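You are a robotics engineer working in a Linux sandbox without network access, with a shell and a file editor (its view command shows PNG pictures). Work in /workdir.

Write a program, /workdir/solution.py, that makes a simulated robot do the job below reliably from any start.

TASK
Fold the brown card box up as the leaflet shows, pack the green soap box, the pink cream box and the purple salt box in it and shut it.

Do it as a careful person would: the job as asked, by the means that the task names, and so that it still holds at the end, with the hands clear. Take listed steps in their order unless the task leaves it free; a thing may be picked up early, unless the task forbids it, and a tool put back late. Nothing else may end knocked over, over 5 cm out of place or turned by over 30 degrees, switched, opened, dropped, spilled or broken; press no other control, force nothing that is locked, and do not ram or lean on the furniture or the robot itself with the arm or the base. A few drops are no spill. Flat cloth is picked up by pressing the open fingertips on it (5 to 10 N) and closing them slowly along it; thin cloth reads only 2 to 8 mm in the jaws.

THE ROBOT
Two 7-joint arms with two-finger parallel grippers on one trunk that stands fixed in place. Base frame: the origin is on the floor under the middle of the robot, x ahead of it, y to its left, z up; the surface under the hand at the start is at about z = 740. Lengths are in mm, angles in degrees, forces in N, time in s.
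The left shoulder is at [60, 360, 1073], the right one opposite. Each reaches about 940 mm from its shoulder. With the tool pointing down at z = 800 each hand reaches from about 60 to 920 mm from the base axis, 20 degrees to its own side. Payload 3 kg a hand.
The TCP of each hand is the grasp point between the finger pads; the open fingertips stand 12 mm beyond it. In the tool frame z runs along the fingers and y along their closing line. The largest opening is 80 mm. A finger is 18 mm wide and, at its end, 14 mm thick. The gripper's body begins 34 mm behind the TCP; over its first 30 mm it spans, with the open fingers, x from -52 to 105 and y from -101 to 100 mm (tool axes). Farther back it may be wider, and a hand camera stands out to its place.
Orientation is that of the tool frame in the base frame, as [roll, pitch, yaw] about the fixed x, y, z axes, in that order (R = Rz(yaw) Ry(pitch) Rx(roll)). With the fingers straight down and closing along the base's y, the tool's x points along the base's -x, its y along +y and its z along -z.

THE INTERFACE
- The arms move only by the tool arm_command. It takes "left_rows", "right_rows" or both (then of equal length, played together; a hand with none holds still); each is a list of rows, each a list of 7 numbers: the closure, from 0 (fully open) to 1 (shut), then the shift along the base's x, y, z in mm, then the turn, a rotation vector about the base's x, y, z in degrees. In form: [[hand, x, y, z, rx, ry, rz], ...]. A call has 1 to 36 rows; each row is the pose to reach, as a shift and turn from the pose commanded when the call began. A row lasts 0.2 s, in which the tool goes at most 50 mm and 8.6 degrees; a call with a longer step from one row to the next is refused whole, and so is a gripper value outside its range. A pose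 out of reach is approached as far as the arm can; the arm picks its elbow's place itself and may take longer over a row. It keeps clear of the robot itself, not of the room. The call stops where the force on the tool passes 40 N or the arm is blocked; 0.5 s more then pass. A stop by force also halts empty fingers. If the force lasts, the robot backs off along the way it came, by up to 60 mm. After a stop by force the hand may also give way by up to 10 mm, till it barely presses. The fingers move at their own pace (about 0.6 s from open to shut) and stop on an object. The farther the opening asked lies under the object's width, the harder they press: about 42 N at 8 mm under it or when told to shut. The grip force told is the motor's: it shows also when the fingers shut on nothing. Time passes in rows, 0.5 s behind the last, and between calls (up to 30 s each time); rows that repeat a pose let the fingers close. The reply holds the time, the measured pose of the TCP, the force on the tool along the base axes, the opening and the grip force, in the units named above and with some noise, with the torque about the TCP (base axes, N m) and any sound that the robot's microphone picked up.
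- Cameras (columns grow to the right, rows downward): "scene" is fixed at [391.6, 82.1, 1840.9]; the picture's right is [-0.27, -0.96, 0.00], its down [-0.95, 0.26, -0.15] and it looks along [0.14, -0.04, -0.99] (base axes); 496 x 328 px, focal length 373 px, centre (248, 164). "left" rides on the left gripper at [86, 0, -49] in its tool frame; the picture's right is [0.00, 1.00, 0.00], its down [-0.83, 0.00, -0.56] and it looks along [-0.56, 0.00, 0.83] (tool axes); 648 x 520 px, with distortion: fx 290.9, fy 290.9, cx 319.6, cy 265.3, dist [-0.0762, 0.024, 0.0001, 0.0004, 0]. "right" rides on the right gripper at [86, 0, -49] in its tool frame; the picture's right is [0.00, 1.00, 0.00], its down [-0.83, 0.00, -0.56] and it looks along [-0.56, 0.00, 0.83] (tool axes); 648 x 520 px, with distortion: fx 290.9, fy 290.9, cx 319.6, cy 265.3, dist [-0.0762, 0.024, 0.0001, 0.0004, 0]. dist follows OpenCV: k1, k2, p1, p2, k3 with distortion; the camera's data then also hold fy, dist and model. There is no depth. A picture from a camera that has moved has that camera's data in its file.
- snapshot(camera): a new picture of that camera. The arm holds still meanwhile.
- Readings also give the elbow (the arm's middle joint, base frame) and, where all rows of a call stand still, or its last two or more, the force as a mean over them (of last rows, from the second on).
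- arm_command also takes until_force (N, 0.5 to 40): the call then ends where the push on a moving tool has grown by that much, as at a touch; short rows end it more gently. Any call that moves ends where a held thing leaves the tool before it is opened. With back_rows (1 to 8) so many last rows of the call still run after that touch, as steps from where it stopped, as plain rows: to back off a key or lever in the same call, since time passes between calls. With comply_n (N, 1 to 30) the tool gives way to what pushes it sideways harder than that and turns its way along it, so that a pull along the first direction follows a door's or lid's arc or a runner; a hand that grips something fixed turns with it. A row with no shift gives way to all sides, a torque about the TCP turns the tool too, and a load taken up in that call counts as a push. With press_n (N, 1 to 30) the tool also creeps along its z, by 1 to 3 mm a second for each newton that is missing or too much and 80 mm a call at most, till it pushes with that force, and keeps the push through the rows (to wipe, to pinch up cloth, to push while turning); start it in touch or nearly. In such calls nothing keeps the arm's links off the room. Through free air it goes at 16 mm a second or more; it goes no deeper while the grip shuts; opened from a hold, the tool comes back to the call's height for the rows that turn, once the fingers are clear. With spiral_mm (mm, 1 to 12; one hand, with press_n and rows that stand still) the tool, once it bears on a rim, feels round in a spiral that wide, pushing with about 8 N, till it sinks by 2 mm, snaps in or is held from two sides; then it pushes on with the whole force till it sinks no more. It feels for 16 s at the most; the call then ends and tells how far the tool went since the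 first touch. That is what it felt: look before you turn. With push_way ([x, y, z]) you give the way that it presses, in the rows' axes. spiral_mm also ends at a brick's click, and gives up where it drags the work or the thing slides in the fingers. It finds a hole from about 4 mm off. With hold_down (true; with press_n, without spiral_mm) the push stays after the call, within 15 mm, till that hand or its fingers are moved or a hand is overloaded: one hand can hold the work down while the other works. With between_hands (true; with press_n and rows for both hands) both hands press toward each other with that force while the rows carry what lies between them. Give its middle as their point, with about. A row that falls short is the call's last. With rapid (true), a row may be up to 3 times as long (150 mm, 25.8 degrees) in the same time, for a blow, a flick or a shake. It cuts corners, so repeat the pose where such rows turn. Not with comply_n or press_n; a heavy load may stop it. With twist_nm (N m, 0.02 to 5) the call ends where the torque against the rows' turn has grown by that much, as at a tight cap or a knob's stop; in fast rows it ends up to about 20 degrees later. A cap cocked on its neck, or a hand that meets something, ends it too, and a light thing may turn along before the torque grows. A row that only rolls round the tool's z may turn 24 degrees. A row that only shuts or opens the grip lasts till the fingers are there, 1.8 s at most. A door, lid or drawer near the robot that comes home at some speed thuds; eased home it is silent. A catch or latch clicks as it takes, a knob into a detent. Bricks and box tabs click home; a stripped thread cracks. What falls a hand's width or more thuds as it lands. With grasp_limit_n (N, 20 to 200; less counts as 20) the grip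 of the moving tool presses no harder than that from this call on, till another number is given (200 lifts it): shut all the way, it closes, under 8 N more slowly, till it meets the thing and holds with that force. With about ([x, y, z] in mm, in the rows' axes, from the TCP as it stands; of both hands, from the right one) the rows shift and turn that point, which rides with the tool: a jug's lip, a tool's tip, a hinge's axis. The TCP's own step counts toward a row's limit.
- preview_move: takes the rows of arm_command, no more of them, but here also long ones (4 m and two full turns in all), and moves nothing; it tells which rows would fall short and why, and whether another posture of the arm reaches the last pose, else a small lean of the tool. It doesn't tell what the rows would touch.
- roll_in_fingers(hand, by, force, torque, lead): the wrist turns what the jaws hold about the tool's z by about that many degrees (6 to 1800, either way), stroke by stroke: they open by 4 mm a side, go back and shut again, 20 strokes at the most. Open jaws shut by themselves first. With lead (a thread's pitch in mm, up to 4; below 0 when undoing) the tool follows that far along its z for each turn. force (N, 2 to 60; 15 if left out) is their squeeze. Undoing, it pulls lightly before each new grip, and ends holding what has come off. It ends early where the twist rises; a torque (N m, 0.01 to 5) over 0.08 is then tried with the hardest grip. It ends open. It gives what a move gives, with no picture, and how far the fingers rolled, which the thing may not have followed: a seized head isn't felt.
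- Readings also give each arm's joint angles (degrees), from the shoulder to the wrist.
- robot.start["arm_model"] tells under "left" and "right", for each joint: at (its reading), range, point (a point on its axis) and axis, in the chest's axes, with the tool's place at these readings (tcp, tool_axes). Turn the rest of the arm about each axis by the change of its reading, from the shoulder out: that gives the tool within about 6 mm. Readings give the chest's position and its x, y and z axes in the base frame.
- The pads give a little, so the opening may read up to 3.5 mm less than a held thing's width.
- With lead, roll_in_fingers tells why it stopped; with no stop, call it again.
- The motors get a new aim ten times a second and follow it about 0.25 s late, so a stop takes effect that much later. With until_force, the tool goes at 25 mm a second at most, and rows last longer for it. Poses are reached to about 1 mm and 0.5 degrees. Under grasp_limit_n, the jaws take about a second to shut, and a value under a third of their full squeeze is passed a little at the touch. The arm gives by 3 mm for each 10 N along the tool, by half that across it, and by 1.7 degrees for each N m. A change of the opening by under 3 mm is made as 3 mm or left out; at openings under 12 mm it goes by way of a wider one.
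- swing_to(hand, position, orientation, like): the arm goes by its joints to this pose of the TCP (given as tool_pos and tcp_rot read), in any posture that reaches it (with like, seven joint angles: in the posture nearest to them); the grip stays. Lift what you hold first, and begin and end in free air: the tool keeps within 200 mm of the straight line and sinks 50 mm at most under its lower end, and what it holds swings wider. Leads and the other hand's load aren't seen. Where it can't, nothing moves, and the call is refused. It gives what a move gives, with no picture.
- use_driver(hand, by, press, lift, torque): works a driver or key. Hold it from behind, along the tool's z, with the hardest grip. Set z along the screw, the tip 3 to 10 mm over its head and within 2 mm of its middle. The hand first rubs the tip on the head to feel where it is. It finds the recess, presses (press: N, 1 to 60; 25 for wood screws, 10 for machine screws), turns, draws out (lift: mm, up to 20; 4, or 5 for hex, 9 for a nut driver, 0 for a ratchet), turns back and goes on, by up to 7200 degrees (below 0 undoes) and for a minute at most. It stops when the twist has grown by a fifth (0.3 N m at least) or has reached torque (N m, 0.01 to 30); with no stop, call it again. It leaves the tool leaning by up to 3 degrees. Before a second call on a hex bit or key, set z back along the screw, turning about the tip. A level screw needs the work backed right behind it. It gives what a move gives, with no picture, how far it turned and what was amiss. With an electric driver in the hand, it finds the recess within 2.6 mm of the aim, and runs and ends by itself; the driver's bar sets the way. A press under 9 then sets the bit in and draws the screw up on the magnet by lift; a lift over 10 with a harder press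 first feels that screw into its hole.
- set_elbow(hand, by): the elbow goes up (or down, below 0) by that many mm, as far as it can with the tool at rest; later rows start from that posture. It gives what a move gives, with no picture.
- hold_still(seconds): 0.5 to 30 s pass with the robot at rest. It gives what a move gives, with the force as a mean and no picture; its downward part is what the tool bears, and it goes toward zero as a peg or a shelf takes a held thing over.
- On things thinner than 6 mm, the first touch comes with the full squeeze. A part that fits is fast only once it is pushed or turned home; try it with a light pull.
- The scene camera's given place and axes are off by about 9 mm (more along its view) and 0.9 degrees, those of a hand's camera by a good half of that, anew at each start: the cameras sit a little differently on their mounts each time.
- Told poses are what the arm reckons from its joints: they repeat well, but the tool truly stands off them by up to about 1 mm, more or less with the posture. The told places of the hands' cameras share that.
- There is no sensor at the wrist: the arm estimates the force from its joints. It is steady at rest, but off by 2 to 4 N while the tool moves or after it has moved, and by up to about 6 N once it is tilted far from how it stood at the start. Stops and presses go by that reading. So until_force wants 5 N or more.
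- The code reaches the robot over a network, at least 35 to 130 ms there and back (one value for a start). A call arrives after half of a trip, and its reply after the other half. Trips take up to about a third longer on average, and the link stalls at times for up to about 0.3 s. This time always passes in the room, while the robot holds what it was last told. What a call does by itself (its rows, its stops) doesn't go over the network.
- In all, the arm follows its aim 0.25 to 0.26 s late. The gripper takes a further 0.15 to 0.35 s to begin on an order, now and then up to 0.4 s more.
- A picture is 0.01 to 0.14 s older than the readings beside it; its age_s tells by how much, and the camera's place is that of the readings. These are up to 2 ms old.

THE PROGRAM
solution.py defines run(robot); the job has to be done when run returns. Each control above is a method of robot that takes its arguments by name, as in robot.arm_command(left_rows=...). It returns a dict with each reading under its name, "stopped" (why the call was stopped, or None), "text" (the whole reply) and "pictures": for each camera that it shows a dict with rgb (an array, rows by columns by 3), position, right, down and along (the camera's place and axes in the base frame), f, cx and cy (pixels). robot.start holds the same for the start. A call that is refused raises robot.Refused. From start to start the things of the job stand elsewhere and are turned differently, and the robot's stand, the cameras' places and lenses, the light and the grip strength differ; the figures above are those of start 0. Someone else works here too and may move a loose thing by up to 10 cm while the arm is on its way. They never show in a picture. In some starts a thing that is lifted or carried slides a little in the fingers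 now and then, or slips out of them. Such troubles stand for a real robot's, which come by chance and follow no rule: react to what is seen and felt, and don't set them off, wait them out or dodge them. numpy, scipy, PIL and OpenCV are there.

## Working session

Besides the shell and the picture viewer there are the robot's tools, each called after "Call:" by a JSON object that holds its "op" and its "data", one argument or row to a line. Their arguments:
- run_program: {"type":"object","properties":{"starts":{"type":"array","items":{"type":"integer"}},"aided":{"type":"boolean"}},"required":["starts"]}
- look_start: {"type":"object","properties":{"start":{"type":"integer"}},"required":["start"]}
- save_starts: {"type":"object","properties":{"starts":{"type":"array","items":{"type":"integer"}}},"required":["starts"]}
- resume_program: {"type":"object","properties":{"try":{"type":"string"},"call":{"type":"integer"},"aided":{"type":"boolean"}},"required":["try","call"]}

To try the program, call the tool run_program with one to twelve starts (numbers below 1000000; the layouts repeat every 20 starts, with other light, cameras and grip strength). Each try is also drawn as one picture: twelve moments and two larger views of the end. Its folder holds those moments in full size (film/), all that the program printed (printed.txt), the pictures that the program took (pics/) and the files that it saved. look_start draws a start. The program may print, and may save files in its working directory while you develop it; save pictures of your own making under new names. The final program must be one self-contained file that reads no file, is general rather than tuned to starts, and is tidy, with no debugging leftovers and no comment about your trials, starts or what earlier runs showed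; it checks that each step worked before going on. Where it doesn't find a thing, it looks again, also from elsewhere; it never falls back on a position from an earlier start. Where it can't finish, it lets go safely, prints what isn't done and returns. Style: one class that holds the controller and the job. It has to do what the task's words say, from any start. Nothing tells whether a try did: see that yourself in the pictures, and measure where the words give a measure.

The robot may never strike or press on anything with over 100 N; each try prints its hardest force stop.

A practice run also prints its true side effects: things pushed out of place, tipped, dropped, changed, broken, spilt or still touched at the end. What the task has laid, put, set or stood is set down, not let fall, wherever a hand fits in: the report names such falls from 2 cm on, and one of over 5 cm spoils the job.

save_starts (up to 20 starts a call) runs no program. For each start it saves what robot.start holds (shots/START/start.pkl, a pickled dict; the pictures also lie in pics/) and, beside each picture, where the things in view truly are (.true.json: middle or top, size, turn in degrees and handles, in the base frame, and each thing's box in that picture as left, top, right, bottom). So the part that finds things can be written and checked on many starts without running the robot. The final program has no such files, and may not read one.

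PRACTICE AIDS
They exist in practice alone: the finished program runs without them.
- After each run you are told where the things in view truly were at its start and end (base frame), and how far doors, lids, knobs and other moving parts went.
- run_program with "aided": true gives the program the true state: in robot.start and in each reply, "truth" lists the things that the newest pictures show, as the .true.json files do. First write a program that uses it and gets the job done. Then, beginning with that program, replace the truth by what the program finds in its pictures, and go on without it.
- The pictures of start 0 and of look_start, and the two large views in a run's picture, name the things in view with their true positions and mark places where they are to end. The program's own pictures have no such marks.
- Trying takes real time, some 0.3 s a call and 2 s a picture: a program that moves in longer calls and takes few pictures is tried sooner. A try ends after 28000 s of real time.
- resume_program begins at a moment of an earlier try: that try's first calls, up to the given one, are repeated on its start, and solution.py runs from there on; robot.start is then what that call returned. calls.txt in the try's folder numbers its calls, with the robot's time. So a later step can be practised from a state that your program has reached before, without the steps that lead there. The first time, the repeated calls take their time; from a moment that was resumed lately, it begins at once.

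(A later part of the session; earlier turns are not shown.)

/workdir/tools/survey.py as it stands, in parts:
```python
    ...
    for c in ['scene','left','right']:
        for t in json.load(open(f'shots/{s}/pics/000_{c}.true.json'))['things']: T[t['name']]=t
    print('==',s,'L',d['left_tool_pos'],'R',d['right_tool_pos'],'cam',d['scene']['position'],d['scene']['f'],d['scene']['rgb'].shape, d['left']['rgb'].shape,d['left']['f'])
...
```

Call:
{"op": "run_program", "data": {
  "starts": [4],
  "aided": true
}}

```text
start 4: the program ran to its end; ended at 16 s after 17 calls; force stops 0; side effects: none; picture: runs/003_start4/film.png
truly, at the start (base frame, mm): brown card box middle [514.0, 197.0, 741.0], turned -2.0 degrees; green soap box middle [382.0, -138.0, 751.0], turned -79.0 degrees; brown card box inside top [515.0, 198.0, 743.0], turned -2.0 degrees; pink cream box middle [592.0, -130.0, 751.0], turned 94.0 degrees; purple salt box middle [754.0, -129.0, 751.0], turned 71.0 degrees; brown card box back wall middle [520.0, 317.0, 741.0], turned to -0.0 degrees (shut 90.0, open 0.0); brown card box right side middle [630.0, 192.0, 741.0], turned to -0.0 degrees (shut 90.0, open 0.0); brown card box right back ear middle [635.0, 309.0, 741.0], turned to 0.0 degrees (shut 90.0, open 0.0); brown card box left side middle [399.0, 202.0, 741.0], turned to 0.0 degrees (shut 90.0, open 0.0); brown card box left back ear middle [404.0, 319.0, 741.0], turned to 0.0 degrees (shut 90.0, open 0.0); brown card box front wall middle [509.0, 76.0, 741.0], turned to -0.0 degrees (shut 90.0, open 0.0); brown card box right front ear middle [625.0, 74.0, 741.0], turned to -0.0 degrees (shut 90.0, open 0.0); brown card box lid middle [524.0, 433.0,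 741.0], turned to 0.0 degrees (shut 90.0, open 0.0); brown card box right lid wing middle [629.0, 432.0, 741.0], turned to 0.0 degrees (shut 90.0, open 0.0); brown card box wall top middle [508.0, 44.0, 741.0], turned to -0.0 degrees (shut 90.0, open 0.0); leaflet middle [844.0, 370.0, 873.0], turned -91.0 degrees
truly, at the end (base frame, mm): brown card box middle [514.0, 197.0, 741.0], turned -2.0 degrees; green soap box middle [382.0, -138.0, 751.0], turned -79.0 degrees; brown card box inside top [515.0, 198.0, 743.0], turned -2.0 degrees; pink cream box middle [592.0, -130.0, 751.0], turned 94.0 degrees; purple salt box middle [754.0, -129.0, 751.0], turned 71.0 degrees; brown card box back wall middle [520.0, 317.0, 741.0], turned to -0.0 degrees (shut 90.0, open 0.0); brown card box right back ear middle [635.0, 309.0, 741.0], turned to 0.0 degrees (shut 90.0, open 0.0); brown card box right side middle [630.0, 192.0, 741.0], turned to -0.0 degrees (shut 90.0, open 0.0); brown card box lid middle [524.0, 433.0, 741.0], turned to 0.0 degrees (shut 90.0, open 0.0); brown card box left back ear middle [404.0, 319.0, 741.0], turned to 0.0 degrees (shut 90.0, open 0.0); brown card box right lid wing middle [629.0, 432.0, 741.0], turned to 0.0 degrees (shut 90.0, open 0.0); brown card box left side middle [399.0, 202.0, 741.0], turned to 0.0 degrees (shut 90.0, open 0.0); leaflet middle [844.0, 370.0, 873.0], turned -91.0 degrees; brown card box front wall middle [509.0, 76.0, 741.0], turned to -0.0 degrees (shut 90.0, open 0.0); brown card box left lid wing middle [420.0, 441.0, 741.0], turned to 0.0 degrees (shut 90.0, open 0.0); brown card box right front ear middle [625.0, 74.0, 741.0], turned to -0.0 degrees (shut 90.0, open 0.0)
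truly, parts that move: brown card box back wall turns from 90 (shut) to 0 (open) degrees: -0 at the start, -0 to -0 on the way, -0 at the end; brown card box right side turns from 90 (shut) to 0 (open) degrees: -0 at the start, -0 to -0 on the way, -0 at the end; brown card box right back ear turns from 90 (shut) to 0 (open) degrees: 0 at the start, 0 to 0 on the way, 0 at the end; brown card box left side turns from 90 (shut) to 0 (open) degrees: 0 at the start, 0 to 0 on the way, 0 at the end; brown card box left back ear turns from 90 (shut) to 0 (open) degrees: 0 at the start, 0 to 0 on the way, 0 at the end; brown card box front wall turns from 90 (shut) to 0 (open) degrees: -0 at the start, -0 to -0 on the way, -0 at the end; brown card box right front ear turns from 90 (shut) to 0 (open) degrees: -0 at the start, -0 to -0 on the way, -0 at the end; brown card box lid turns from 90 (shut) to 0 (open) degrees: 0 at the start, 0 to 0 on the way, 0 at the end
: -2.0}, {'name': 'pink cream box', 'centre': [592.0, -130.0, 751.0], 'size': [95.0, 30.0, 22.0], 'yaw': 94.0, 'tilt': 0, 'foot_top_z': [740.0, 762.0]}, {'name': 'purple salt box', 'centre': [754.0, -129.0, 751.0], 'size': [70.0, 45.0, 22.0], 'yaw': 71.0, 'tilt': 0, 'foot_top_z': [740.0, 762.0]}, {'name': 'brown card box back wall', 'centre': [520.0, 317.0, 741.0], 'moves': 'turns', 'axis': [1.0, -0.04, 0.0], 'pivot': [518.0, 288.0, 741.0], 'now': -0.0, 'shut_open': [90.0, 0.0]}, {'name': 'brown card box right back ear', 'centre': [635.0, 309.0, 741.0], 'handles': [[632.0, 332.0, 741.0]], 'moves': 'turns', 'axis': [1.0, -0.04, 0.0], 'pivot': [634.0, 280.0, 741.0], 'now': 0.0, 'shut_open': [90.0, 0.0]}, {'name': 'brown card box right side', 'centre': [630.0, 192.0, 741.0], 'moves': 'turns', 'axis': [-0.04, -1.0,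 0.0], 'pivot': [601.0, 193.0, 741.0], 'now': -0.0, 'shut_open': [90.0, 0.0]}, {'name': 'brown card box lid', 'centre': [524.0, 433.0, 741.0], 'moves': 'turns', 'axis': [1.0, -0.04, 0.0], 'pivot': [521.0, 346.0, 741.0], 'now': 0.0, 'shut_open': [90.0, 0.0]}, {'name': 'brown card box left back ear', 'centre': [404.0, 319.0, 741.0], 'handles': [[416.0, 341.0, 741.0]], 'moves': 'turns', 'axis': [1.0, -0.04, 0.0], 'pivot': [402.0, 290.0, 741.0], 'now': 0.0, 'shut_open': [90.0, 0.0]}, {'name': 'brown card box right lid wing', 'centre': [629.0, 432.0, 741.0], 'handles': [[649.0, 445.0, 741.0]], 'moves': 'turns', 'axis': [-0.04, -1.0, 0.0], 'pivot': [606.0, 429.0, 741.0], 'now': 0.0, 'shut_open': [90.0, 0.0]}, {'name': 'brown card box left side', 'centre': [399.0, 202.0, 741.0], 'moves': 'turns', 'axis': [0.04, 1.0, 0.0], 'pivot': [428.0, 200.0, 741.0], 'now': 0.0, 'shut_open': [90.0, 0.0]}, {'name': 'leaflet', 'centre': [844.0, 370.0, 873.0], 'size': [420.0, 193.0, 265.0], 'yaw': -91.0, 'tilt': 0, 'foot_top_z': [740.0, 1005.0]}, {'name': 'brown card box front wall', 'centre': [509.0, 76.0, 741.0], 'moves': 'turns', 'axis': [-1.0, 0.04, 0.0], 'pivot': [511.0, 105.0, 741.0], 'now': -0.0, 'shut_open': [90.0, 0.0]}, {'name': 'brown card box left lid wing', 'centre': [420.0, 441.0, 741.0], 'handles': [[401.0, 456.0, 741.0]], 'moves': 'turns', 'axis': [0.04, 1.0, 0.0], 'pivot': [443.0, 436.0, 741.0], 'now': 0.0, 'shut_open': [90.0, 0.0]}, {'name': 'brown card box right front ear', 'centre': [625.0, 74.0, 741.0], 'handles': [[620.0, 52.0, 741.0]], 'moves': 'turns', 'axis': [-1.0, 0.04, 0.0], 'pivot': [627.0, 104.0, 741.0], 'now': -0.0, 'shut_open': [90.0, 0.0]}]
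```

```bash
cd /workdir; ls -R runs/003_start4; cut -c1-400 runs/003_start4/printed.txt; cat runs/003_start4/calls.txt | cut -c1-200
```

```text
runs/003_start4:
calls.txt
film
film.png
pics
printed.txt
solution.py

runs/003_start4/film:
00_0s.png
01_0s.png
02_5s.png
03_5s.png
04_5s.png
05_5s.png
06_12s.png
07_12s.png
08_12s.png
09_12s.png
10_16s.png
11_16s.png

runs/003_start4/pics:
000_left.json
000_left.png
000_right.json
000_right.png
000_scene.json
000_scene.png
003_left.json
003_left.png
006_left.json
006_left.png
008_left.json
008_left.png
010_left.json
010_left.png
013_left.json
013_left.png
015_left.json
015_left.png
017_left.json
017_left.png
019_left.json
019_left.png
[{'name': 'brown card box', 'centre': [514.0, 197.0, 741.0], 'size': [173.0, 183.0, 3.0], 'yaw': -2.0, 'tilt': 0, 'foot_top_z': [740.0, 743.0]}, {'name': 'green soap box', 'centre': [382.0, -138.0, 751.0], 'size': [75.0, 48.0, 22.0], 'yaw': -79.0, 'tilt': 0, 'foot_top_z': [740.0, 762.0]}, {'name': 'brown card box inside', 'top': [515.0, 198.0, 743.0], 'size': [146.0, 146.0], 'yaw': -2.0}, {'name':
right [ 450 -400 1050] [449.6, -400.1, 1049.4] None
t: 2.0
left_tool_pos: [563.5, 248.9, 1006.2]
left_tcp_rot: [180.0, 0.0, -180.0]
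left_ft_force: [0.1, 0.7, -1.0]
left_wrist_torque: [-0.16, -0.12, -0.05]
left_finger_gap: 80.1
left_grip_force: 0.1
left_joint angles: [7.8, -1.0, 4.6, 129.9, 0.1, 51.0, 12.4]
left_elbow: [135.0, 342.9, 1389.9]
right_tool_pos: [449.6, -400.1, 1049.4]
right_tcp_rot: [179.9, 0.2, -180.0]
right_ft_force: [-1.1, 0.6, 1.6]
right_wrist_torque: [-0.07, 0.01, -0.12]
right_finger_gap: 80.1
right_grip_force: 0.1
right_joint angles: [-0.5, -26.2, -5.3, 148.6, -2.6, 57.4, -3.9]
right_elbow: [-6.0, -367.0, 1393.0]
right joints allow a turn about the tool's z of: [170.0, -250.0]
chest position: [0.3, 0.2, 1073.0]
chest axes: [[1.0, -0.0001, -0.0002], [0.0001, 1.0, -0.0002], [0.0002, 0.0002, 1.0]]
dict_keys(['stopped', 'text', 't', 'left_tool_pos', 'left_tcp_rot', 'left_ft_force', 'left_wrist_torque', 'left_finger_gap', 'left_grip_force', 'left_joint angles', 'left_elbow', 'right_tool_pos', 'right_tcp_rot', 'right_ft_force', 'right_wrist_torque', 'right_finger_gap', 'right_grip_force', 'right_joint angles', 'right_elbow', "right joints allow a turn about the tool's z of", 'chest position', 
left [700 250 960] [699.3, 250.1, 959.9] None
left [700 370 960] [700.6, 369.6, 960.6] None
left [700 490 960] [700.0, 490.1, 959.5] None
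taken
dict_keys(['stopped', 'text', 'taken', 'truth', 'pictures']) dict_keys(['left'])
left [ 620  370 1000] [620.6, 370.6, 1000.0] None
left [560 100 900] [560.4, 100.2, 900.0] None
left [560 200 900] [560.7, 199.8, 899.9] None
left [560 400 900] [560.8, 400.0, 899.8] None
left [ 560  280 1050] [560.7, 280.5, 1050.3] None
[{'name': 'brown card box', 'centre': [514.0, 197.0, 741.0], 'size': [173.0, 183.0, 3.0], 'yaw': -2.0, 'tilt': 0, 'foot_top_z': [740.0, 743.0]}, {'name': 'green soap box', 'centre': [382.0, -138.0, 751.0], 'size': [75.0, 48.0, 22.0], 'yaw': -79.0, 'tilt': 0, 'foot_top_z': [740.0, 762.0]}, {'name': 'brown card box inside', 'top': [515.0, 198.0, 743.0], 'size': [146.0, 146.0], 'yaw': -2.0}, {'name':
1 2.0 s arm_command
2 3.3 s arm_command
3 3.4 s snapshot
4 5.5 s arm_command
5 5.5 s snapshot
6 7.0 s arm_command
7 7.0 s snapshot
8 9.2 s arm_command
9 9.2 s snapshot
10 11.6 s arm_command
11 11.6 s snapshot
12 12.8 s arm_command
13 12.8 s snapshot
14 14.6 s arm_command
15 14.6 s snapshot
16 16.2 s arm_command
17 16.2 s snapshot
```

View /workdir/runs/003_start4/film.png

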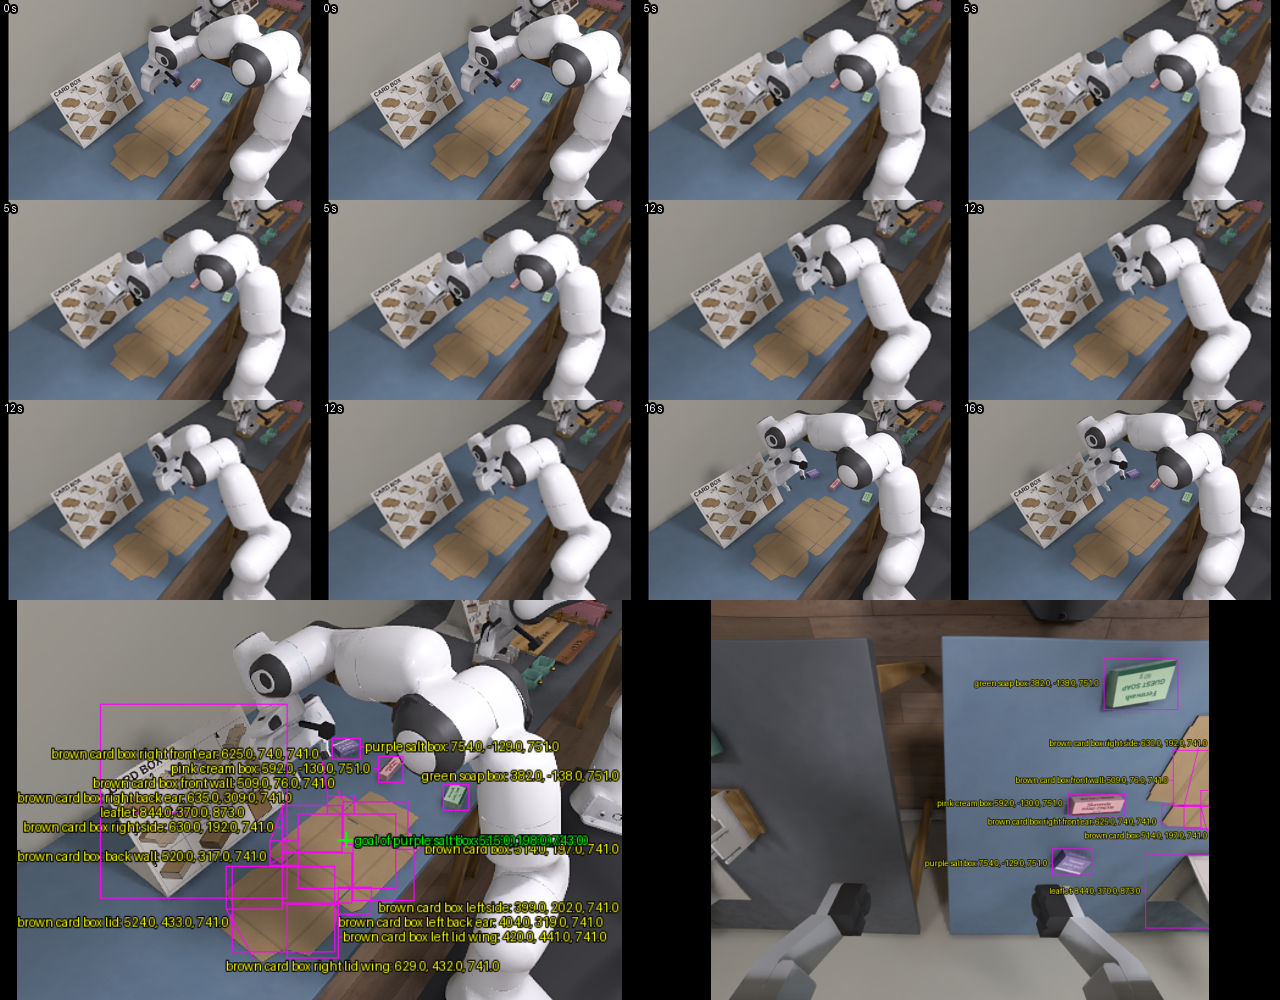

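```bash
cd /workdir; python3 -c "
from PIL import Image
for n in ['006','008','010','013']:
    im=Image.open(f'runs/003_start4/pics/{n}_left.png').rotate(180)
    im.resize((1296*1,1040*1),Image.LANCZOS).save(f'view/l{n}.png')
"
```

```text
(no output)
```

View /workdir/view/l006.png

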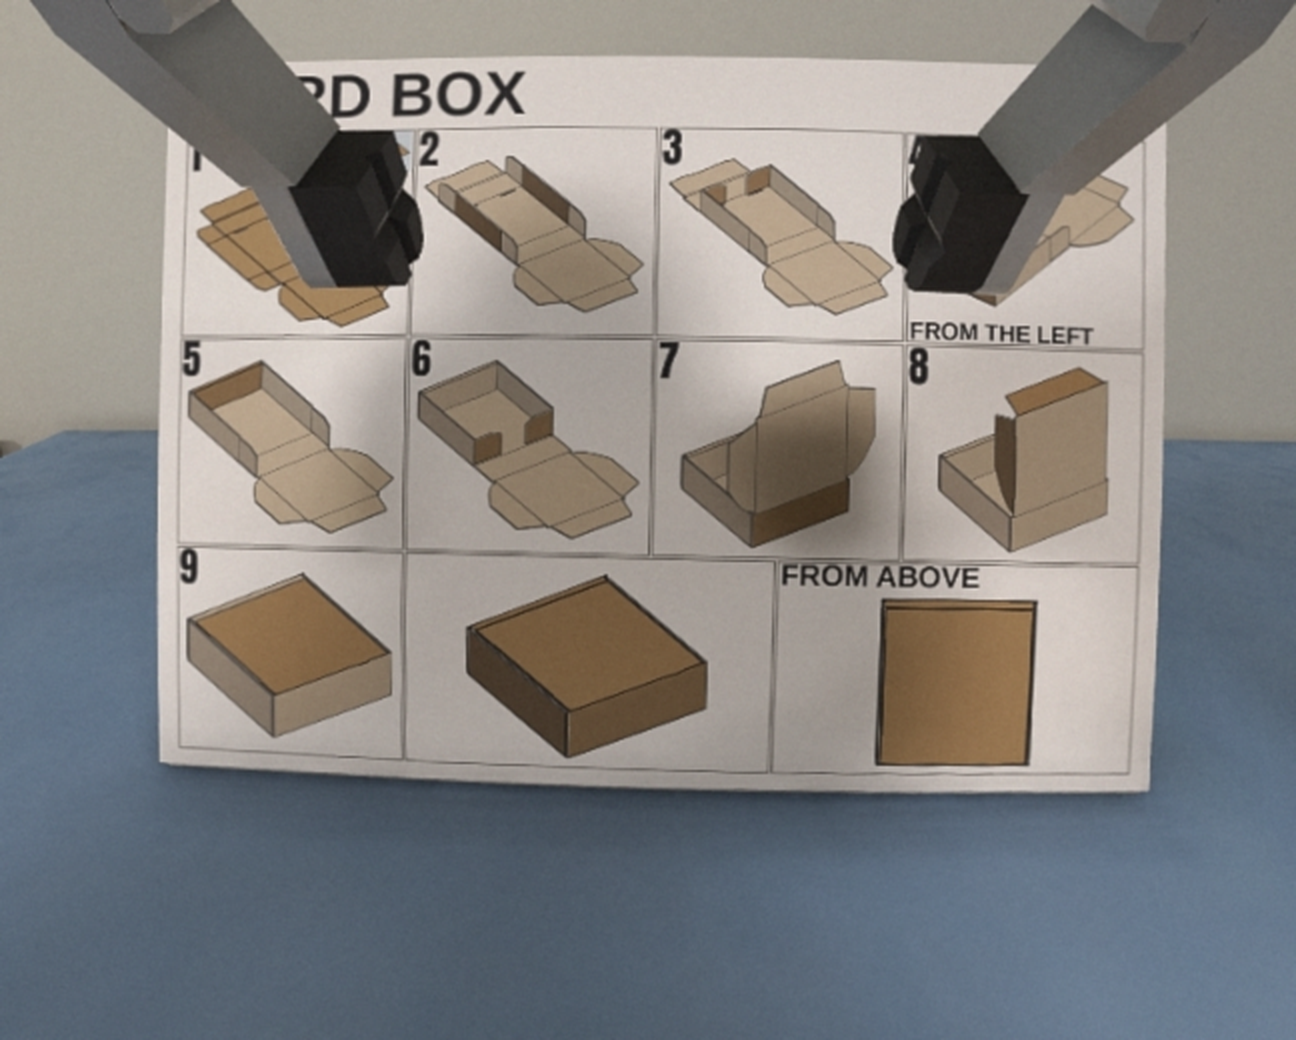

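```bash
cd /workdir; python3 -c "
from PIL import Image
ims=[Image.open(f'runs/003_start4/pics/{n}_left.png').rotate(180) for n in ['003','008','010']]
o=Image.new('RGB',(1500,1000))
o.paste(ims[0].crop((100,20,400,220)).resize((750,500),Image.LANCZOS),(0,0))
o.paste(ims[1].crop((200,20,500,220)).resize((750,500),Image.LANCZOS),(750,0))
o.paste(ims[2].crop((130,60,520,320)).resize((750,500),Image.LANCZOS),(0,500))
o.save('view/a.png')
"
```

```text
(no output)
```

View /workdir/view/a.png

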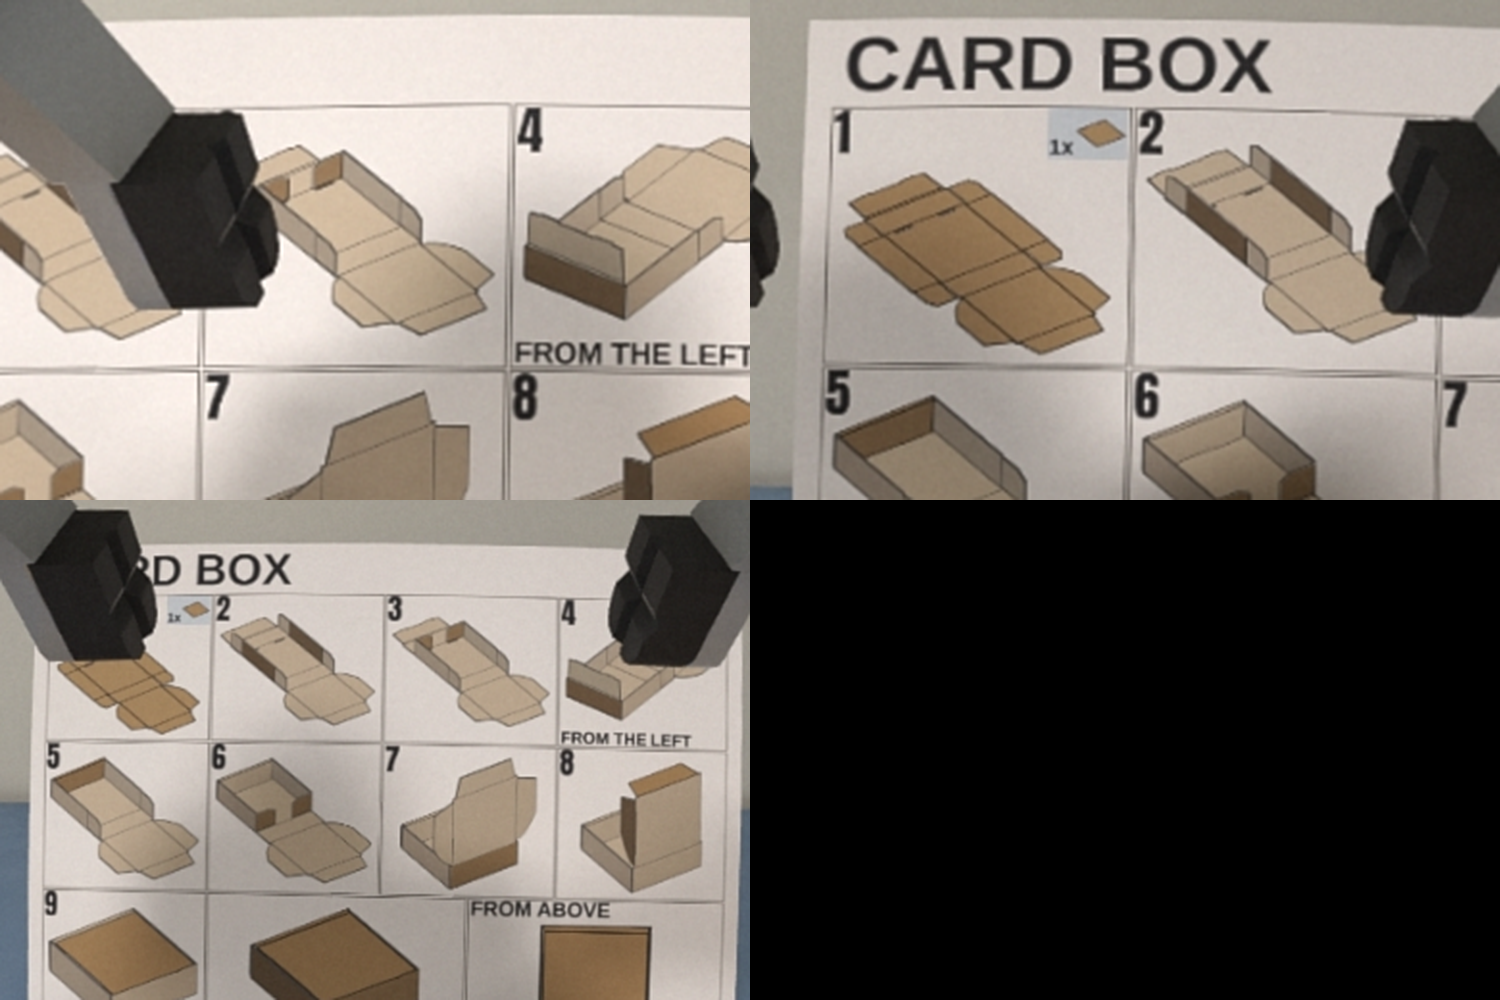

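```bash
cd /workdir; cat > tools/geo.py <<'E'
import numpy as np, json, cv2
from PIL import Image
def load(path):
    c=json.load(open(path.replace('.png','.json'))); c['rgb']=np.array(Image.open(path).convert('RGB')); return c
def project(c,P):
    P=np.asarray(P,float)-np.array(c['position'])
    z=P@np.array(c['along']); x=P@np.array(c['right'])/z; y=P@np.array(c['down'])/z
    if 'dist' in c:
        k1,k2,p1,p2,k3=c['dist']; r=x*x+y*y; k=1+k1*r+k2*r*r+k3*r**3
        x,y=x*k+2*p1*x*y+p2*(r+2*x*x), y*k+p1*(r+2*y*y)+2*p2*x*y
    return np.stack([c['f']*x+c['cx'],c.get('fy',c['f'])*y+c['cy']],-1)
def rect(c,o,yaw,xr,yr,z,s):
    a=np.radians(yaw); ex=np.array([np.cos(a),np.sin(a),0]); ey=np.array([-np.sin(a),np.cos(a),0])
    X,Y=np.meshgrid(np.arange(xr[0],xr[1],1/s),np.arange(yr[1],yr[0],-1/s))
    P=np.array([o[0],o[1],z])+X[...,None]*ex+Y[...,None]*ey
    uv=project(c,P).astype(np.float32)
    return cv2.remap(c['rgb'],uv[...,0],uv[...,1],cv2.INTER_CUBIC)
E
python3 - <<'E'
import sys; sys.path.insert(0,'tools')
from geo import *
import glob
# box-frame coordinates from truth, averaged over starts
acc={}
for s in range(20):
    T={}
    for c in ['scene','left','right']:
        for t in json.load(open(f'shots/{s}/pics/000_{c}.true.json'))['things']: T[t['name']]=t
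    b=T['brown card box']; o=np.array(b['centre'][:2])
    # refine yaw
    a=np.radians(b['yaw'])
    if 'brown card box lid' in T and 'brown card box front wall' in T:
        d=np.array(T['brown card box lid']['centre'])-T['brown card box front wall']['centre']; a=np.arctan2(-d[0],d[1])
    R=np.array([[np.cos(a),np.sin(a)],[-np.sin(a),np.cos(a)]])
    for n,t in T.items():
        if 'moves' in t:
            for k in ['centre','pivot']: acc.setdefault((n,k),[]).append([*(R@(np.array(t[k][:2])-o)),t[k][2]])
            if 'handles' in t: acc.setdefault((n,'handle'),[]).append([*(R@(np.array(t['handles'][0][:2])-o)),t['handles'][0][2]])
            acc.setdefault((n,'so'),[]).append(t['shut_open']+[0])
for k in sorted(acc): print(k,np.round(np.mean(acc[k],0),1),np.round(np.std(acc[k],0),1),len(acc[k]))
ims=[]
for n,yr in [('013',(-230,60)),('015',(-130,160)),('017',(80,370))]:
    c=load(f'runs/003_start4/pics/{n}_left.png')
    im=rect(c,(514.3,196.7),-2.4,(-160,160),yr,743,2.4)
    for x in range(-150,151,50): cv2.line(im,(int((x+160)*2.4),0),(int((x+160)*2.4),12),(255,255,0)); cv2.putText(im,str(x),(int((x+160)*2.4)+2,22),0,.4,(255,255,0))
    for y in range(-250,400,50): cv2.line(im,(0,int((yr[1]-y)*2.4)),(12,int((yr[1]-y)*2.4)),(255,255,0)); cv2.putText(im,str(y),(14,int((yr[1]-y)*2.4)),0,.4,(255,255,0))
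    ims.append(im)
Image.fromarray(np.hstack([ims[0],ims[2]])).save('view/a.png')
E
```

```text
('brown card box back wall', 'centre') [1.000e-01 1.209e+02 7.410e+02] [0.5 0.5 0. ] 20
('brown card box back wall', 'pivot') [1.00e-01 9.18e+01 7.41e+02] [0.4 0.4 0. ] 20
('brown card box back wall', 'so') [90.  0.  0.] [0. 0. 0.] 20
('brown card box front wall', 'centre') [  -0.  -120.7  741. ] [0.3 0.4 0. ] 20
('brown card box front wall', 'pivot') [ 1.00e-01 -9.14e+01  7.41e+02] [0.5 0.4 0. ] 20
('brown card box front wall', 'so') [90.  0.  0.] [0. 0. 0.] 20
('brown card box inner wall', 'centre') [-1.000e-01 -1.849e+02  7.410e+02] [0.6 0.4 0. ] 13
('brown card box inner wall', 'handle') [-1.000e-01 -2.056e+02  7.410e+02] [0.7 0.4 0. ] 13
('brown card box inner wall', 'pivot') [-2.000e-01 -1.562e+02  7.410e+02] [0.5 0.3 0. ] 13
('brown card box inner wall', 'so') [90.  0.  0.] [0. 0. 0.] 13
('brown card box left back ear', 'centre') [-115.4  117.8  741. ] [0.5 0.5 0. ] 19
('brown card box left back ear', 'handle') [-104.1  140.3  741. ] [0.5 0.6 0. ] 19
('brown card box left back ear', 'pivot') [-116.2   88.3  741. ] [0.5 0.6 0. ] 19
('brown card box left back ear', 'so') [90.  0.  0.] [0. 0. 0.] 19
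('brown card box left front ear', 'centre') [-115.7 -117.5  741. ] [0.5 0.5 0. ] 12
('brown card box left front ear', 'handle') [-104.4 -139.9  741. ] [0.3 0.5 0. ] 12
('brown card box left front ear', 'pivot') [-116.4  -88.1  741. ] [0.5 0.5 0. ] 12
('brown card box left front ear', 'so') [90.  0.  0.] [0. 0. 0.] 12
('brown card box left lid wing', 'centre') [-104.3  240.4  741. ] [0.7 0.5 0. ] 9
('brown card box left lid wing', 'handle') [-123.7  254.3  741. ] [0.8 0.5 0. ] 9
('brown card box left lid wing', 'pivot') [-81.6 236.8 741. ] [0.9 0.4 0. ] 9
('brown card box left lid wing', 'so') [90.  0.  0.] [0. 0. 0.] 9
('brown card box left side', 'centre') [-115.6    0.   741. ] [0.3 0.6 0. ] 19
('brown card box left side', 'pivot') [-86.5   0.  741. ] [0.4 0.5 0. ] 19
('brown card box left side', 'so') [90.  0.  0.] [0. 0. 0.] 19
('brown card box lid', 'centre') [  0.  236.2 741. ] [0.2 0.4 0. ] 17
('brown card box lid', 'pivot') [ -0.  149.7 741. ] [0.6 0.4 0. ] 17
('brown card box lid', 'so') [90.  0.  0.] [0. 0. 0.] 17
('brown card box lid flap', 'centre') [-3.000e-01  3.472e+02  7.410e+02] [0.5 0.1 0. ] 3
('brown card box lid flap', 'handle') [-7.000e-01  3.648e+02  7.410e+02] [0.1 0.4 0. ] 3
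('brown card box lid flap', 'pivot') [-2.000e-01  3.231e+02  7.410e+02] [0.3 0.1 0. ] 3
('brown card box lid flap', 'so') [90.  0.  0.] [0. 0. 0.] 3
('brown card box right back ear', 'centre') [115.6 117.6 741. ] [0.6 0.5 0. ] 18
('brown card box right back ear', 'handle') [111.3 140.2 741. ] [0.5 0.5 0. ] 18
('brown card box right back ear', 'pivot') [116.4  88.1 741. ] [0.3 0.3 0. ] 18
('brown card box right back ear', 'so') [90.  0.  0.] [0. 0. 0.] 18
('brown card box right front ear', 'centre') [ 115.5 -117.7  741. ] [0.6 0.4 0. ] 15
('brown card box right front ear', 'handle') [ 111.4 -140.3  741. ] [0.5 0.4 0. ] 15
('brown card box right front ear', 'pivot') [116.3 -88.3 741. ] [0.4 0.6 0. ] 15
('brown card box right front ear', 'so') [90.  0.  0.] [0. 0. 0.] 15
('brown card box right lid wing', 'centre') [104.7 239.8 741. ] [0.8 0.4 0. ] 11
('brown card box right lid wing', 'handle') [123.9 254.1 741. ] [0.8 0.5 0. ] 11
('brown card box right lid wing', 'pivot') [ 81.8 236.5 741. ] [0.9 0.4 0. ] 11
('brown card box right lid wing', 'so') [90.  0.  0.] [0. 0. 0.] 11
('brown card box right side', 'centre') [115.8  -0.  741. ] [0.4 0.4 0. ] 19
('brown card box right side', 'pivot') [8.66e+01 1.00e-01 7.41e+02] [0.4 0.4 0. ] 19
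('brown card box right side', 'so') [90.  0.  0.] [0. 0. 0.] 19
('brown card box wall top', 'centre') [-1.000e-01 -1.532e+02  7.410e+02] [0.4 0.4 0. ] 17
('brown card box wall top', 'pivot') [   0.  -149.5  741. ] [0.5 0.5 0. ] 17
('brown card box wall top', 'so') [90.  0.  0.] [0. 0. 0.] 17
```

View /workdir/view/a.png

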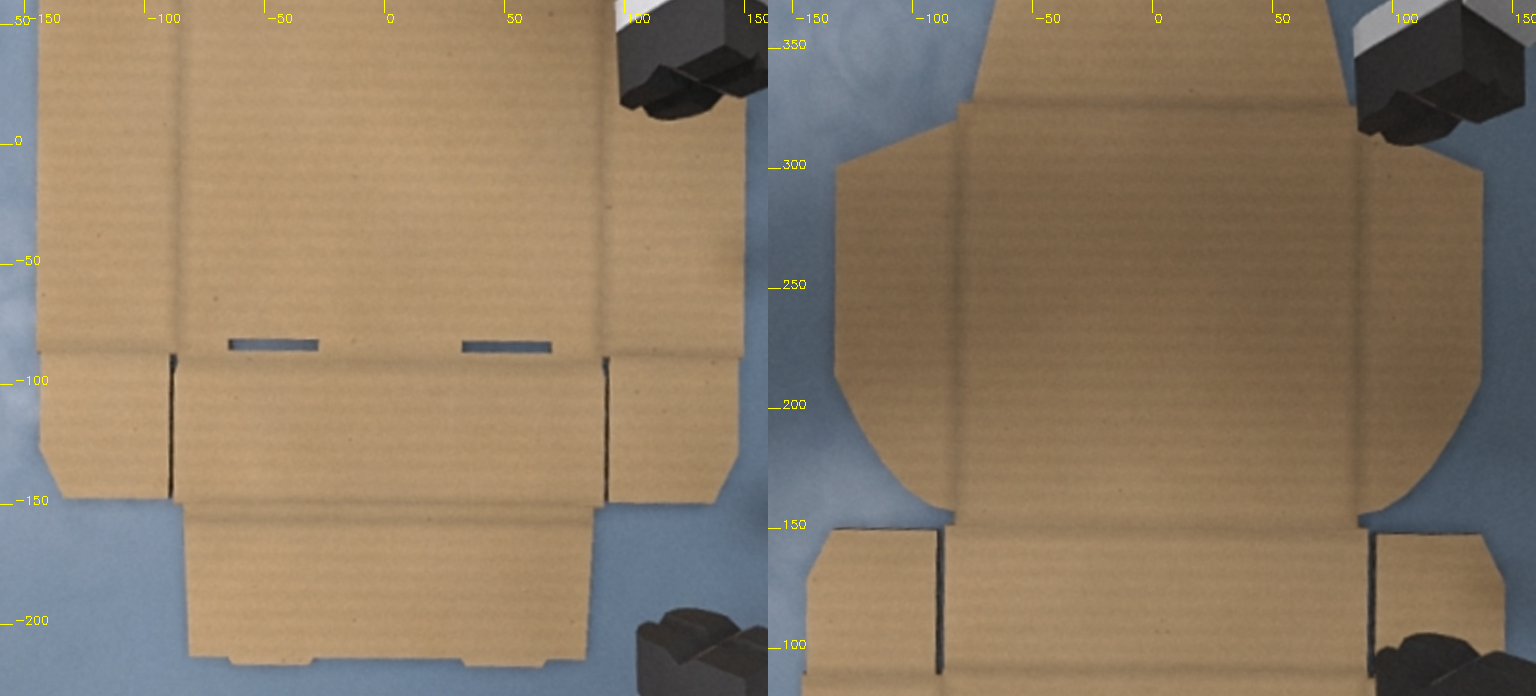

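```bash
cd /workdir; pip list 2>/dev/null | head -40; mkdir -p dev
cat > dev/lib.py <<'E'
import numpy as np, json, time
from scipy.spatial.transform import Rotation as Rot
H=('left','right')
def rpy(r): return Rot.from_euler('xyz', r, degrees=True)
def Rz(a): return Rot.from_euler('z',a,degrees=True)
def Ry(a): return Rot.from_euler('y',a,degrees=True)
def Rx(a): return Rot.from_euler('x',a,degrees=True)
DOWN=Rot.from_matrix(np.diag([-1.,1,-1]))
def tool(heading,tilt=0,roll=0):
    "camera side faces heading; tilt>0 leans the wrist to the camera side; roll>0 leans wrist to tool +y"
    return Rz(heading-180)*DOWN*Ry(-tilt)*Rx(roll)
def V(*a): return np.array(a,float)
def sind(a): return np.sin(np.radians(a))
def cosd(a): return np.cos(np.radians(a))
SHORT={'left side':'LS','right side':'RS','left front ear':'LFE','right front ear':'RFE','left back ear':'LBE','right back ear':'RBE','front wall':'FW','wall top':'WT','inner wall':'IW','back wall':'BW','lid':'LID','left lid wing':'LW','right lid wing':'RW','lid flap':'FL'}
class C:
    def __init__(s,robot):
        s.r=robot; s.o=robot.start; s.T={}
        s.p={};s.R={};s.g={}
        for h in H: s.sync(h); s.g[h]=round(1-s.o[h+'_finger_gap']/80,2); s.g[h]=min(1,max(0,s.g[h]))
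        s.truth(s.o); s.bo=V(0,0,0); s.bR=Rz(0)
    def truth(s,o):
        s.fresh=set()
        for t in o.get('truth') or []: s.T[t['name']]=t; s.fresh.add(t['name'])
    def frame(s,x=None,y=None,yaw=None):
        if x is None:
            b=s.T['brown card box']; x,y=b['centre'][:2]; yaw=b['yaw']
        s.bo=V(x,y,740); s.bR=Rz(yaw)
    def sync(s,h): s.p[h]=V(*s.o[h+'_tool_pos']); s.R[h]=rpy(s.o[h+'_tcp_rot'])
    def W(s,p,R,off=(0,0,12)):
        "world tcp pose with tool point off at box point p"
        Rw=s.bR*R; return s.bo+s.bR.apply(p)-Rw.apply(off),Rw
    def tip(s,h,off=(0,0,12)):
        return s.bR.inv().apply(V(*s.o[h+'_tool_pos'])+rpy(s.o[h+'_tcp_rot']).apply(off)-s.bo)
    def force(s,h): return s.bR.inv().apply(s.o[h+'_ft_force'])
    def angles(s):
        a=' '.join(f"{v}={s.T['brown card box '+k]['now']:.0f}" for k,v in SHORT.items() if 'brown card box '+k in s.fresh and abs(s.T['brown card box '+k]['now'])>0.4)
        b=s.T.get('brown card box')
        return a+(f" box={b['centre']} yaw={b['yaw']} tilt={b['tilt']}" if 'brown card box' in s.fresh else '')
    def log(s,tag,hs=H):
        print(f"[{s.o['t']:.1f}] {tag}:",' '.join(f"{h[0].upper()} {np.round(s.tip(h),1).tolist()} F{np.round(s.force(h),1).tolist()}" for h in hs),s.angles(),s.o['stopped'] or '', *[l for l in s.o['text'].split('\n') if 'sound' in l or 'heard' in l or 'short' in l])
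    def snap(s,cam):
        o=s.r.snapshot(camera=cam); s.truth(o); return o['pictures'][cam]
    def move(s,left=None,right=None,step=40,turn=7,**kw):
        "each: list of (p,R[,g]) world waypoints"
        ways={h:w for h,w in (('left',left),('right',right)) if w is not None}
        n=max(len(w) for w in ways.values()); rows={h:[] for h in ways}
        cur={h:(s.p[h],s.R[h],s.g[h]) for h in ways}
        for i in range(n):
            seg={}
            for h,w in ways.items():
                t=w[min(i,len(w)-1)]; p0,R0,g0=cur[h]
                seg[h]=(V(*t[0])-p0,(t[1]*R0.inv()).as_rotvec(),t[2] if len(t)>2 else g0)
            m=max(int(max(np.linalg.norm(d)/step,np.degrees(np.linalg.norm(rv))/turn)-1e-6)+1 for d,rv,g in seg.values())
            for h,(d,rv,g) in seg.items():
                p0,R0,g0=cur[h]
                rows[h]+=[(p0+d*k/m,Rot.from_rotvec(rv*k/m)*R0,g) for k in range(1,m+1)]
                cur[h]=rows[h][-1]
        N=len(next(iter(rows.values()))); i=0
        while i<N:
            j=i+1
            while j<N and j-i<36 and all((rows[h][j][1]*s.R[h].inv()).magnitude()<2.2 for h in ways): j+=1
            a={h+'_rows':[[float(g),*map(float,p-s.p[h]),*map(float,(R*s.R[h].inv()).as_rotvec(degrees=True))] for p,R,g in rows[h][i:j]] for h in ways}
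            s.o=s.r.arm_command(**a,**kw); s.truth(s.o)
            for h in ways: s.p[h],s.R[h],s.g[h]=rows[h][j-1]
            if s.o['stopped']:
                for h in ways: s.sync(h)
                break
            i=j
        return s.o
    def go(s,h,*pts,**kw):
        "box-frame waypoints (p,R[,g]) of the fingertip point"
        off=kw.pop('off',(0,0,12))
        return s.move(**{h:[(*s.W(t[0],t[1],off),*t[2:]) for t in pts]},**kw)
    def rel(s,h,d,**kw):
        return s.move(**{h:[(s.p[h]+s.bR.apply(d),s.R[h])]},**kw)
E
cat > dev/build.sh <<'E'
#!/bin/bash
cat /workdir/dev/lib.py "$@" > /workdir/solution.py
E
chmod +x dev/build.sh
cat > dev/e1.py <<'E'
def run(robot):
    c=C(robot); c.frame(514.3,196.7,-2.4)
    # photograph the left hand with the right camera
    c.move(left=[(V(520,60,950),tool(180),1)],right=[(V(520,-120,930),tool(-90,50),0)])
    c.snap('right')
    c.move(left=[(V(520,60,950),tool(90),0.8)]); c.snap('right')
    c.move(left=[(V(520,0,930),tool(180),0.8)],right=[(V(520,-130,900),tool(-90,56),0)]); c.snap('right'); c.log('a')
    c.move(left=[(V(520,-70,930),tool(90),0.8)]); c.snap('right'); c.log('b')
    c.move(left=[(V(520,100,950),tool(180),1)],right=[(V(520,-120,930),tool(180),0)])
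    # holder
    c.go('left',(V(-160,30,100),tool(180),1))
    c.go('right',(V(50,-120,100),tool(-90),0),(V(50,-120,12),tool(-90)))
    c.log('above')
    c.go('right',(V(50,-120,-5),tool(-90)),until_force=8); c.log('touch'); print(c.o['text'])
    c.go('left',(V(-165,30,12),tool(180)));c.log('above')
    c.go('left',(V(-165,30,-5),tool(180)),until_force=6,step=2); c.log('touch')
    c.snap('left'); c.snap('right'); c.snap('scene'); c.log('pics')
E
dev/build.sh dev/e1.py
```

```text
(no output)
```

Call:
{"op": "run_program", "data": {
  "starts": [4],
  "aided": true
}}

```text
start 4: the program ran to its end; ended at 27 s after 17 calls; force stops 0; side effects: post box front is still touched; post box right front ear is still touched; picture: runs/004_start4/film.png
truly, at the start (base frame, mm): brown card box middle [514.0, 197.0, 741.0], turned -2.0 degrees; green soap box middle [382.0, -138.0, 751.0], turned -79.0 degrees; brown card box inside top [515.0, 198.0, 743.0], turned -2.0 degrees; pink cream box middle [592.0, -130.0, 751.0], turned 94.0 degrees; purple salt box middle [754.0, -129.0, 751.0], turned 71.0 degrees; brown card box back wall middle [520.0, 317.0, 741.0], turned to -0.0 degrees (shut 90.0, open 0.0); brown card box right side middle [630.0, 192.0, 741.0], turned to -0.0 degrees (shut 90.0, open 0.0); brown card box right back ear middle [635.0, 309.0, 741.0], turned to 0.0 degrees (shut 90.0, open 0.0); brown card box left side middle [399.0, 202.0, 741.0], turned to 0.0 degrees (shut 90.0, open 0.0); brown card box left back ear middle [404.0, 319.0, 741.0], turned to 0.0 degrees (shut 90.0, open 0.0); brown card box front wall middle [509.0, 76.0, 741.0], turned to -0.0 degrees (shut 90.0, open 0.0); brown card box right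 front ear middle [625.0, 74.0, 741.0], turned to -0.0 degrees (shut 90.0, open 0.0); brown card box lid middle [524.0, 433.0, 741.0], turned to 0.0 degrees (shut 90.0, open 0.0); brown card box right lid wing middle [629.0, 432.0, 741.0], turned to 0.0 degrees (shut 90.0, open 0.0); brown card box wall top middle [508.0, 44.0, 741.0], turned to -0.0 degrees (shut 90.0, open 0.0); leaflet middle [844.0, 370.0, 873.0], turned -91.0 degrees
truly, at the end (base frame, mm): brown card box middle [516.0, 197.0, 741.0], turned -2.0 degrees; green soap box middle [382.0, -138.0, 751.0], turned -79.0 degrees; brown card box inside top [516.0, 198.0, 743.0], turned -2.0 degrees; pink cream box middle [592.0, -130.0, 751.0], turned 94.0 degrees; purple salt box middle [754.0, -129.0, 751.0], turned 71.0 degrees; brown card box front wall middle [511.0, 76.0, 741.0], turned to -0.0 degrees (shut 90.0, open 0.0); brown card box wall top middle [510.0, 44.0, 742.0], turned to 0.0 degrees (shut 90.0, open 0.0); brown card box left side middle [400.0, 201.0, 741.0], turned to -0.0 degrees (shut 90.0, open 0.0); brown card box right front ear middle [626.0, 75.0, 741.0], turned to -0.0 degrees (shut 90.0, open 0.0); brown card box inner wall middle [508.0, 12.0, 742.0], turned to -0.0 degrees (shut 90.0, open 0.0); brown card box left back ear middle [405.0, 319.0, 741.0], turned to -0.0 degrees (shut 90.0, open 0.0); brown card box right side middle [631.0, 192.0, 742.0], turned to 0.0 degrees (shut 90.0, open 0.0); brown card box left front ear middle [396.0, 84.0, 742.0], turned to 0.0 degrees (shut 90.0, open 0.0); brown card box back wall middle [520.0, 317.0, 741.0], turned to -0.0 degrees (shut 90.0, open 0.0); brown card box left lid wing middle [420.0, 440.0, 741.0], turned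 to 0.0 degrees (shut 90.0, open 0.0); brown card box right back ear middle [635.0, 310.0, 742.0], turned to -0.0 degrees (shut 90.0, open 0.0)
truly, parts that move: brown card box back wall turns from 90 (shut) to 0 (open) degrees: -0 at the start, -0 to -0 on the way, -0 at the end; brown card box right side turns from 90 (shut) to 0 (open) degrees: -0 at the start, -0 to -0 on the way, 0 at the end; brown card box right back ear turns from 90 (shut) to 0 (open) degrees: 0 at the start, 0 to 0 on the way, -0 at the end; brown card box left side turns from 90 (shut) to 0 (open) degrees: 0 at the start, 0 to 0 on the way, -0 at the end; brown card box left back ear turns from 90 (shut) to 0 (open) degrees: 0 at the start, 0 to 0 on the way, -0 at the end; brown card box front wall turns from 90 (shut) to 0 (open) degrees: -0 at the start, -0 to -0 on the way, -0 at the end; brown card box right front ear turns from 90 (shut) to 0 (open) degrees: -0 at the start, -0 to -0 on the way, -0 at the end; brown card box lid turns from 90 (shut) to 0 (open) degrees: 0 at the start, 0 to 0 on the way, 0 at the end
[10.1] a: L [14.0, -196.4, 178.1] F[-0.1, 1.2, -0.3] R [18.5, -316.3, 153.4] F[-1.5, 0.2, 2.5]  box=[514.0, 197.0, 741.0] yaw=-2.0 tilt=0 
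[13.3] b: L [17.3, -266.3, 177.9] F[-0.2, 1.5, 0.1] R [18.4, -316.2, 153.5] F[-1.5, 0.1, 1.9]  box=[514.0, 197.0, 741.0] yaw=-2.0 tilt=0 
[22.4] above: L [-160.2, 29.9, 99.9] F[0.1, -0.7, -1.3] R [49.5, -120.1, 12.5] F[0.1, 1.2, 1.0]  box=[514.0, 197.0, 741.0] yaw=-2.0 tilt=0 
[23.6] touch: L [-160.0, 30.1, 99.8] F[0.2, -0.5, -1.1] R [49.6, -119.9, 3.4] F[-0.5, 0.6, 2.1]  box=[515.0, 197.0, 742.0] yaw=-2.0 tilt=0 stopped in row 1 (right hand): the force on the tool changed by as much as was asked; the commanded pose now lies on the row's line, as far along as the tool got
t: 23.6
left_tool_pos: [355.7, 233.5, 851.8]
left_tcp_rot: [-180.0, -0.1, 177.4]
left_ft_force: [0.2, -0.5, -1.1]
left_wrist_torque: [0.03, 0.12, -0.05]
left_finger_gap: 0.0
left_grip_force: 33.4
left_joint angles: [14.5, -8.6, 10.1, 170.1, 4.8, 18.5, 17.4]
left_elbow: [89.0, 338.0, 1398.0]
right_tool_pos: [558.9, 74.8, 755.4]
right_tcp_rot: [179.9, 0.1, -92.5]
right_ft_force: [-0.5, 0.6, 2.1]
right_wrist_torque: [-0.15, -0.02, 0.1]
right_finger_gap: 80.1
right_grip_force: 0.1
right_joint angles: [29.0, 47.7, 12.8, 98.0, -15.9, 36.1, -36.8]
right_elbow: [302.9, -204.1, 1226.1]
right joints allow a turn about the tool's z of: [190.0, -190.0]
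chest position: [0.1, 0.0, 1073.0]
chest axes: [[1.0, 0.0, 0.0], [0.0, 1.0, 0.0], [0.0, 0.0, 1.0]]
stopped in row 1 (right hand): the force on the tool changed by as much as was asked; the commanded pose now lies on the row's line, as far along as the tool got
[24.8] above: L [-165.6, 29.2, 12.5] F[1.1, 0.6, -0.6] R [49.5, -119.9, 3.4] F[-1.2, 0.8, 2.8]  box=[515.0, 197.0, 741.0] yaw=-2.0 tilt=0 
[26.9] touch: L [-164.6, 29.6, 0.6] F[0.8, 0.4, 0.5] R [49.5, -120.0, 3.4] F[-1.2, 0.5, 2.2]  box=[516.0, 197.0, 741.0] yaw=-2.0 tilt=0 stopped in row 8 (left hand): the force on the tool changed by as much as was asked; the commanded pose now lies on the row's line, as far along as the tool got
[26.9] pics: L [-164.6, 29.6, 0.6] F[0.8, 0.4, 0.5] R [49.5, -120.0, 3.4] F[-1.2, 0.5, 2.2]  box=[516.0, 197.0, 741.0] yaw=-2.0 tilt=0 stopped in row 8 (left hand): the force on the tool changed by as much as was asked; the commanded pose now lies on the row's line, as far along as the tool got
```

```bash
cd /workdir; ls runs/004*/pics | grep png; cat runs/004*/calls.txt | tail -5
```

```text
000_left.png
000_right.png
000_scene.png
002_right.png
005_right.png
007_right.png
010_right.png
019_left.png
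020_right.png
021_scene.png
13 24.8 s arm_command
14 26.9 s arm_command
15 27.0 s snapshot
16 27.0 s snapshot
17 27.1 s snapshot
```

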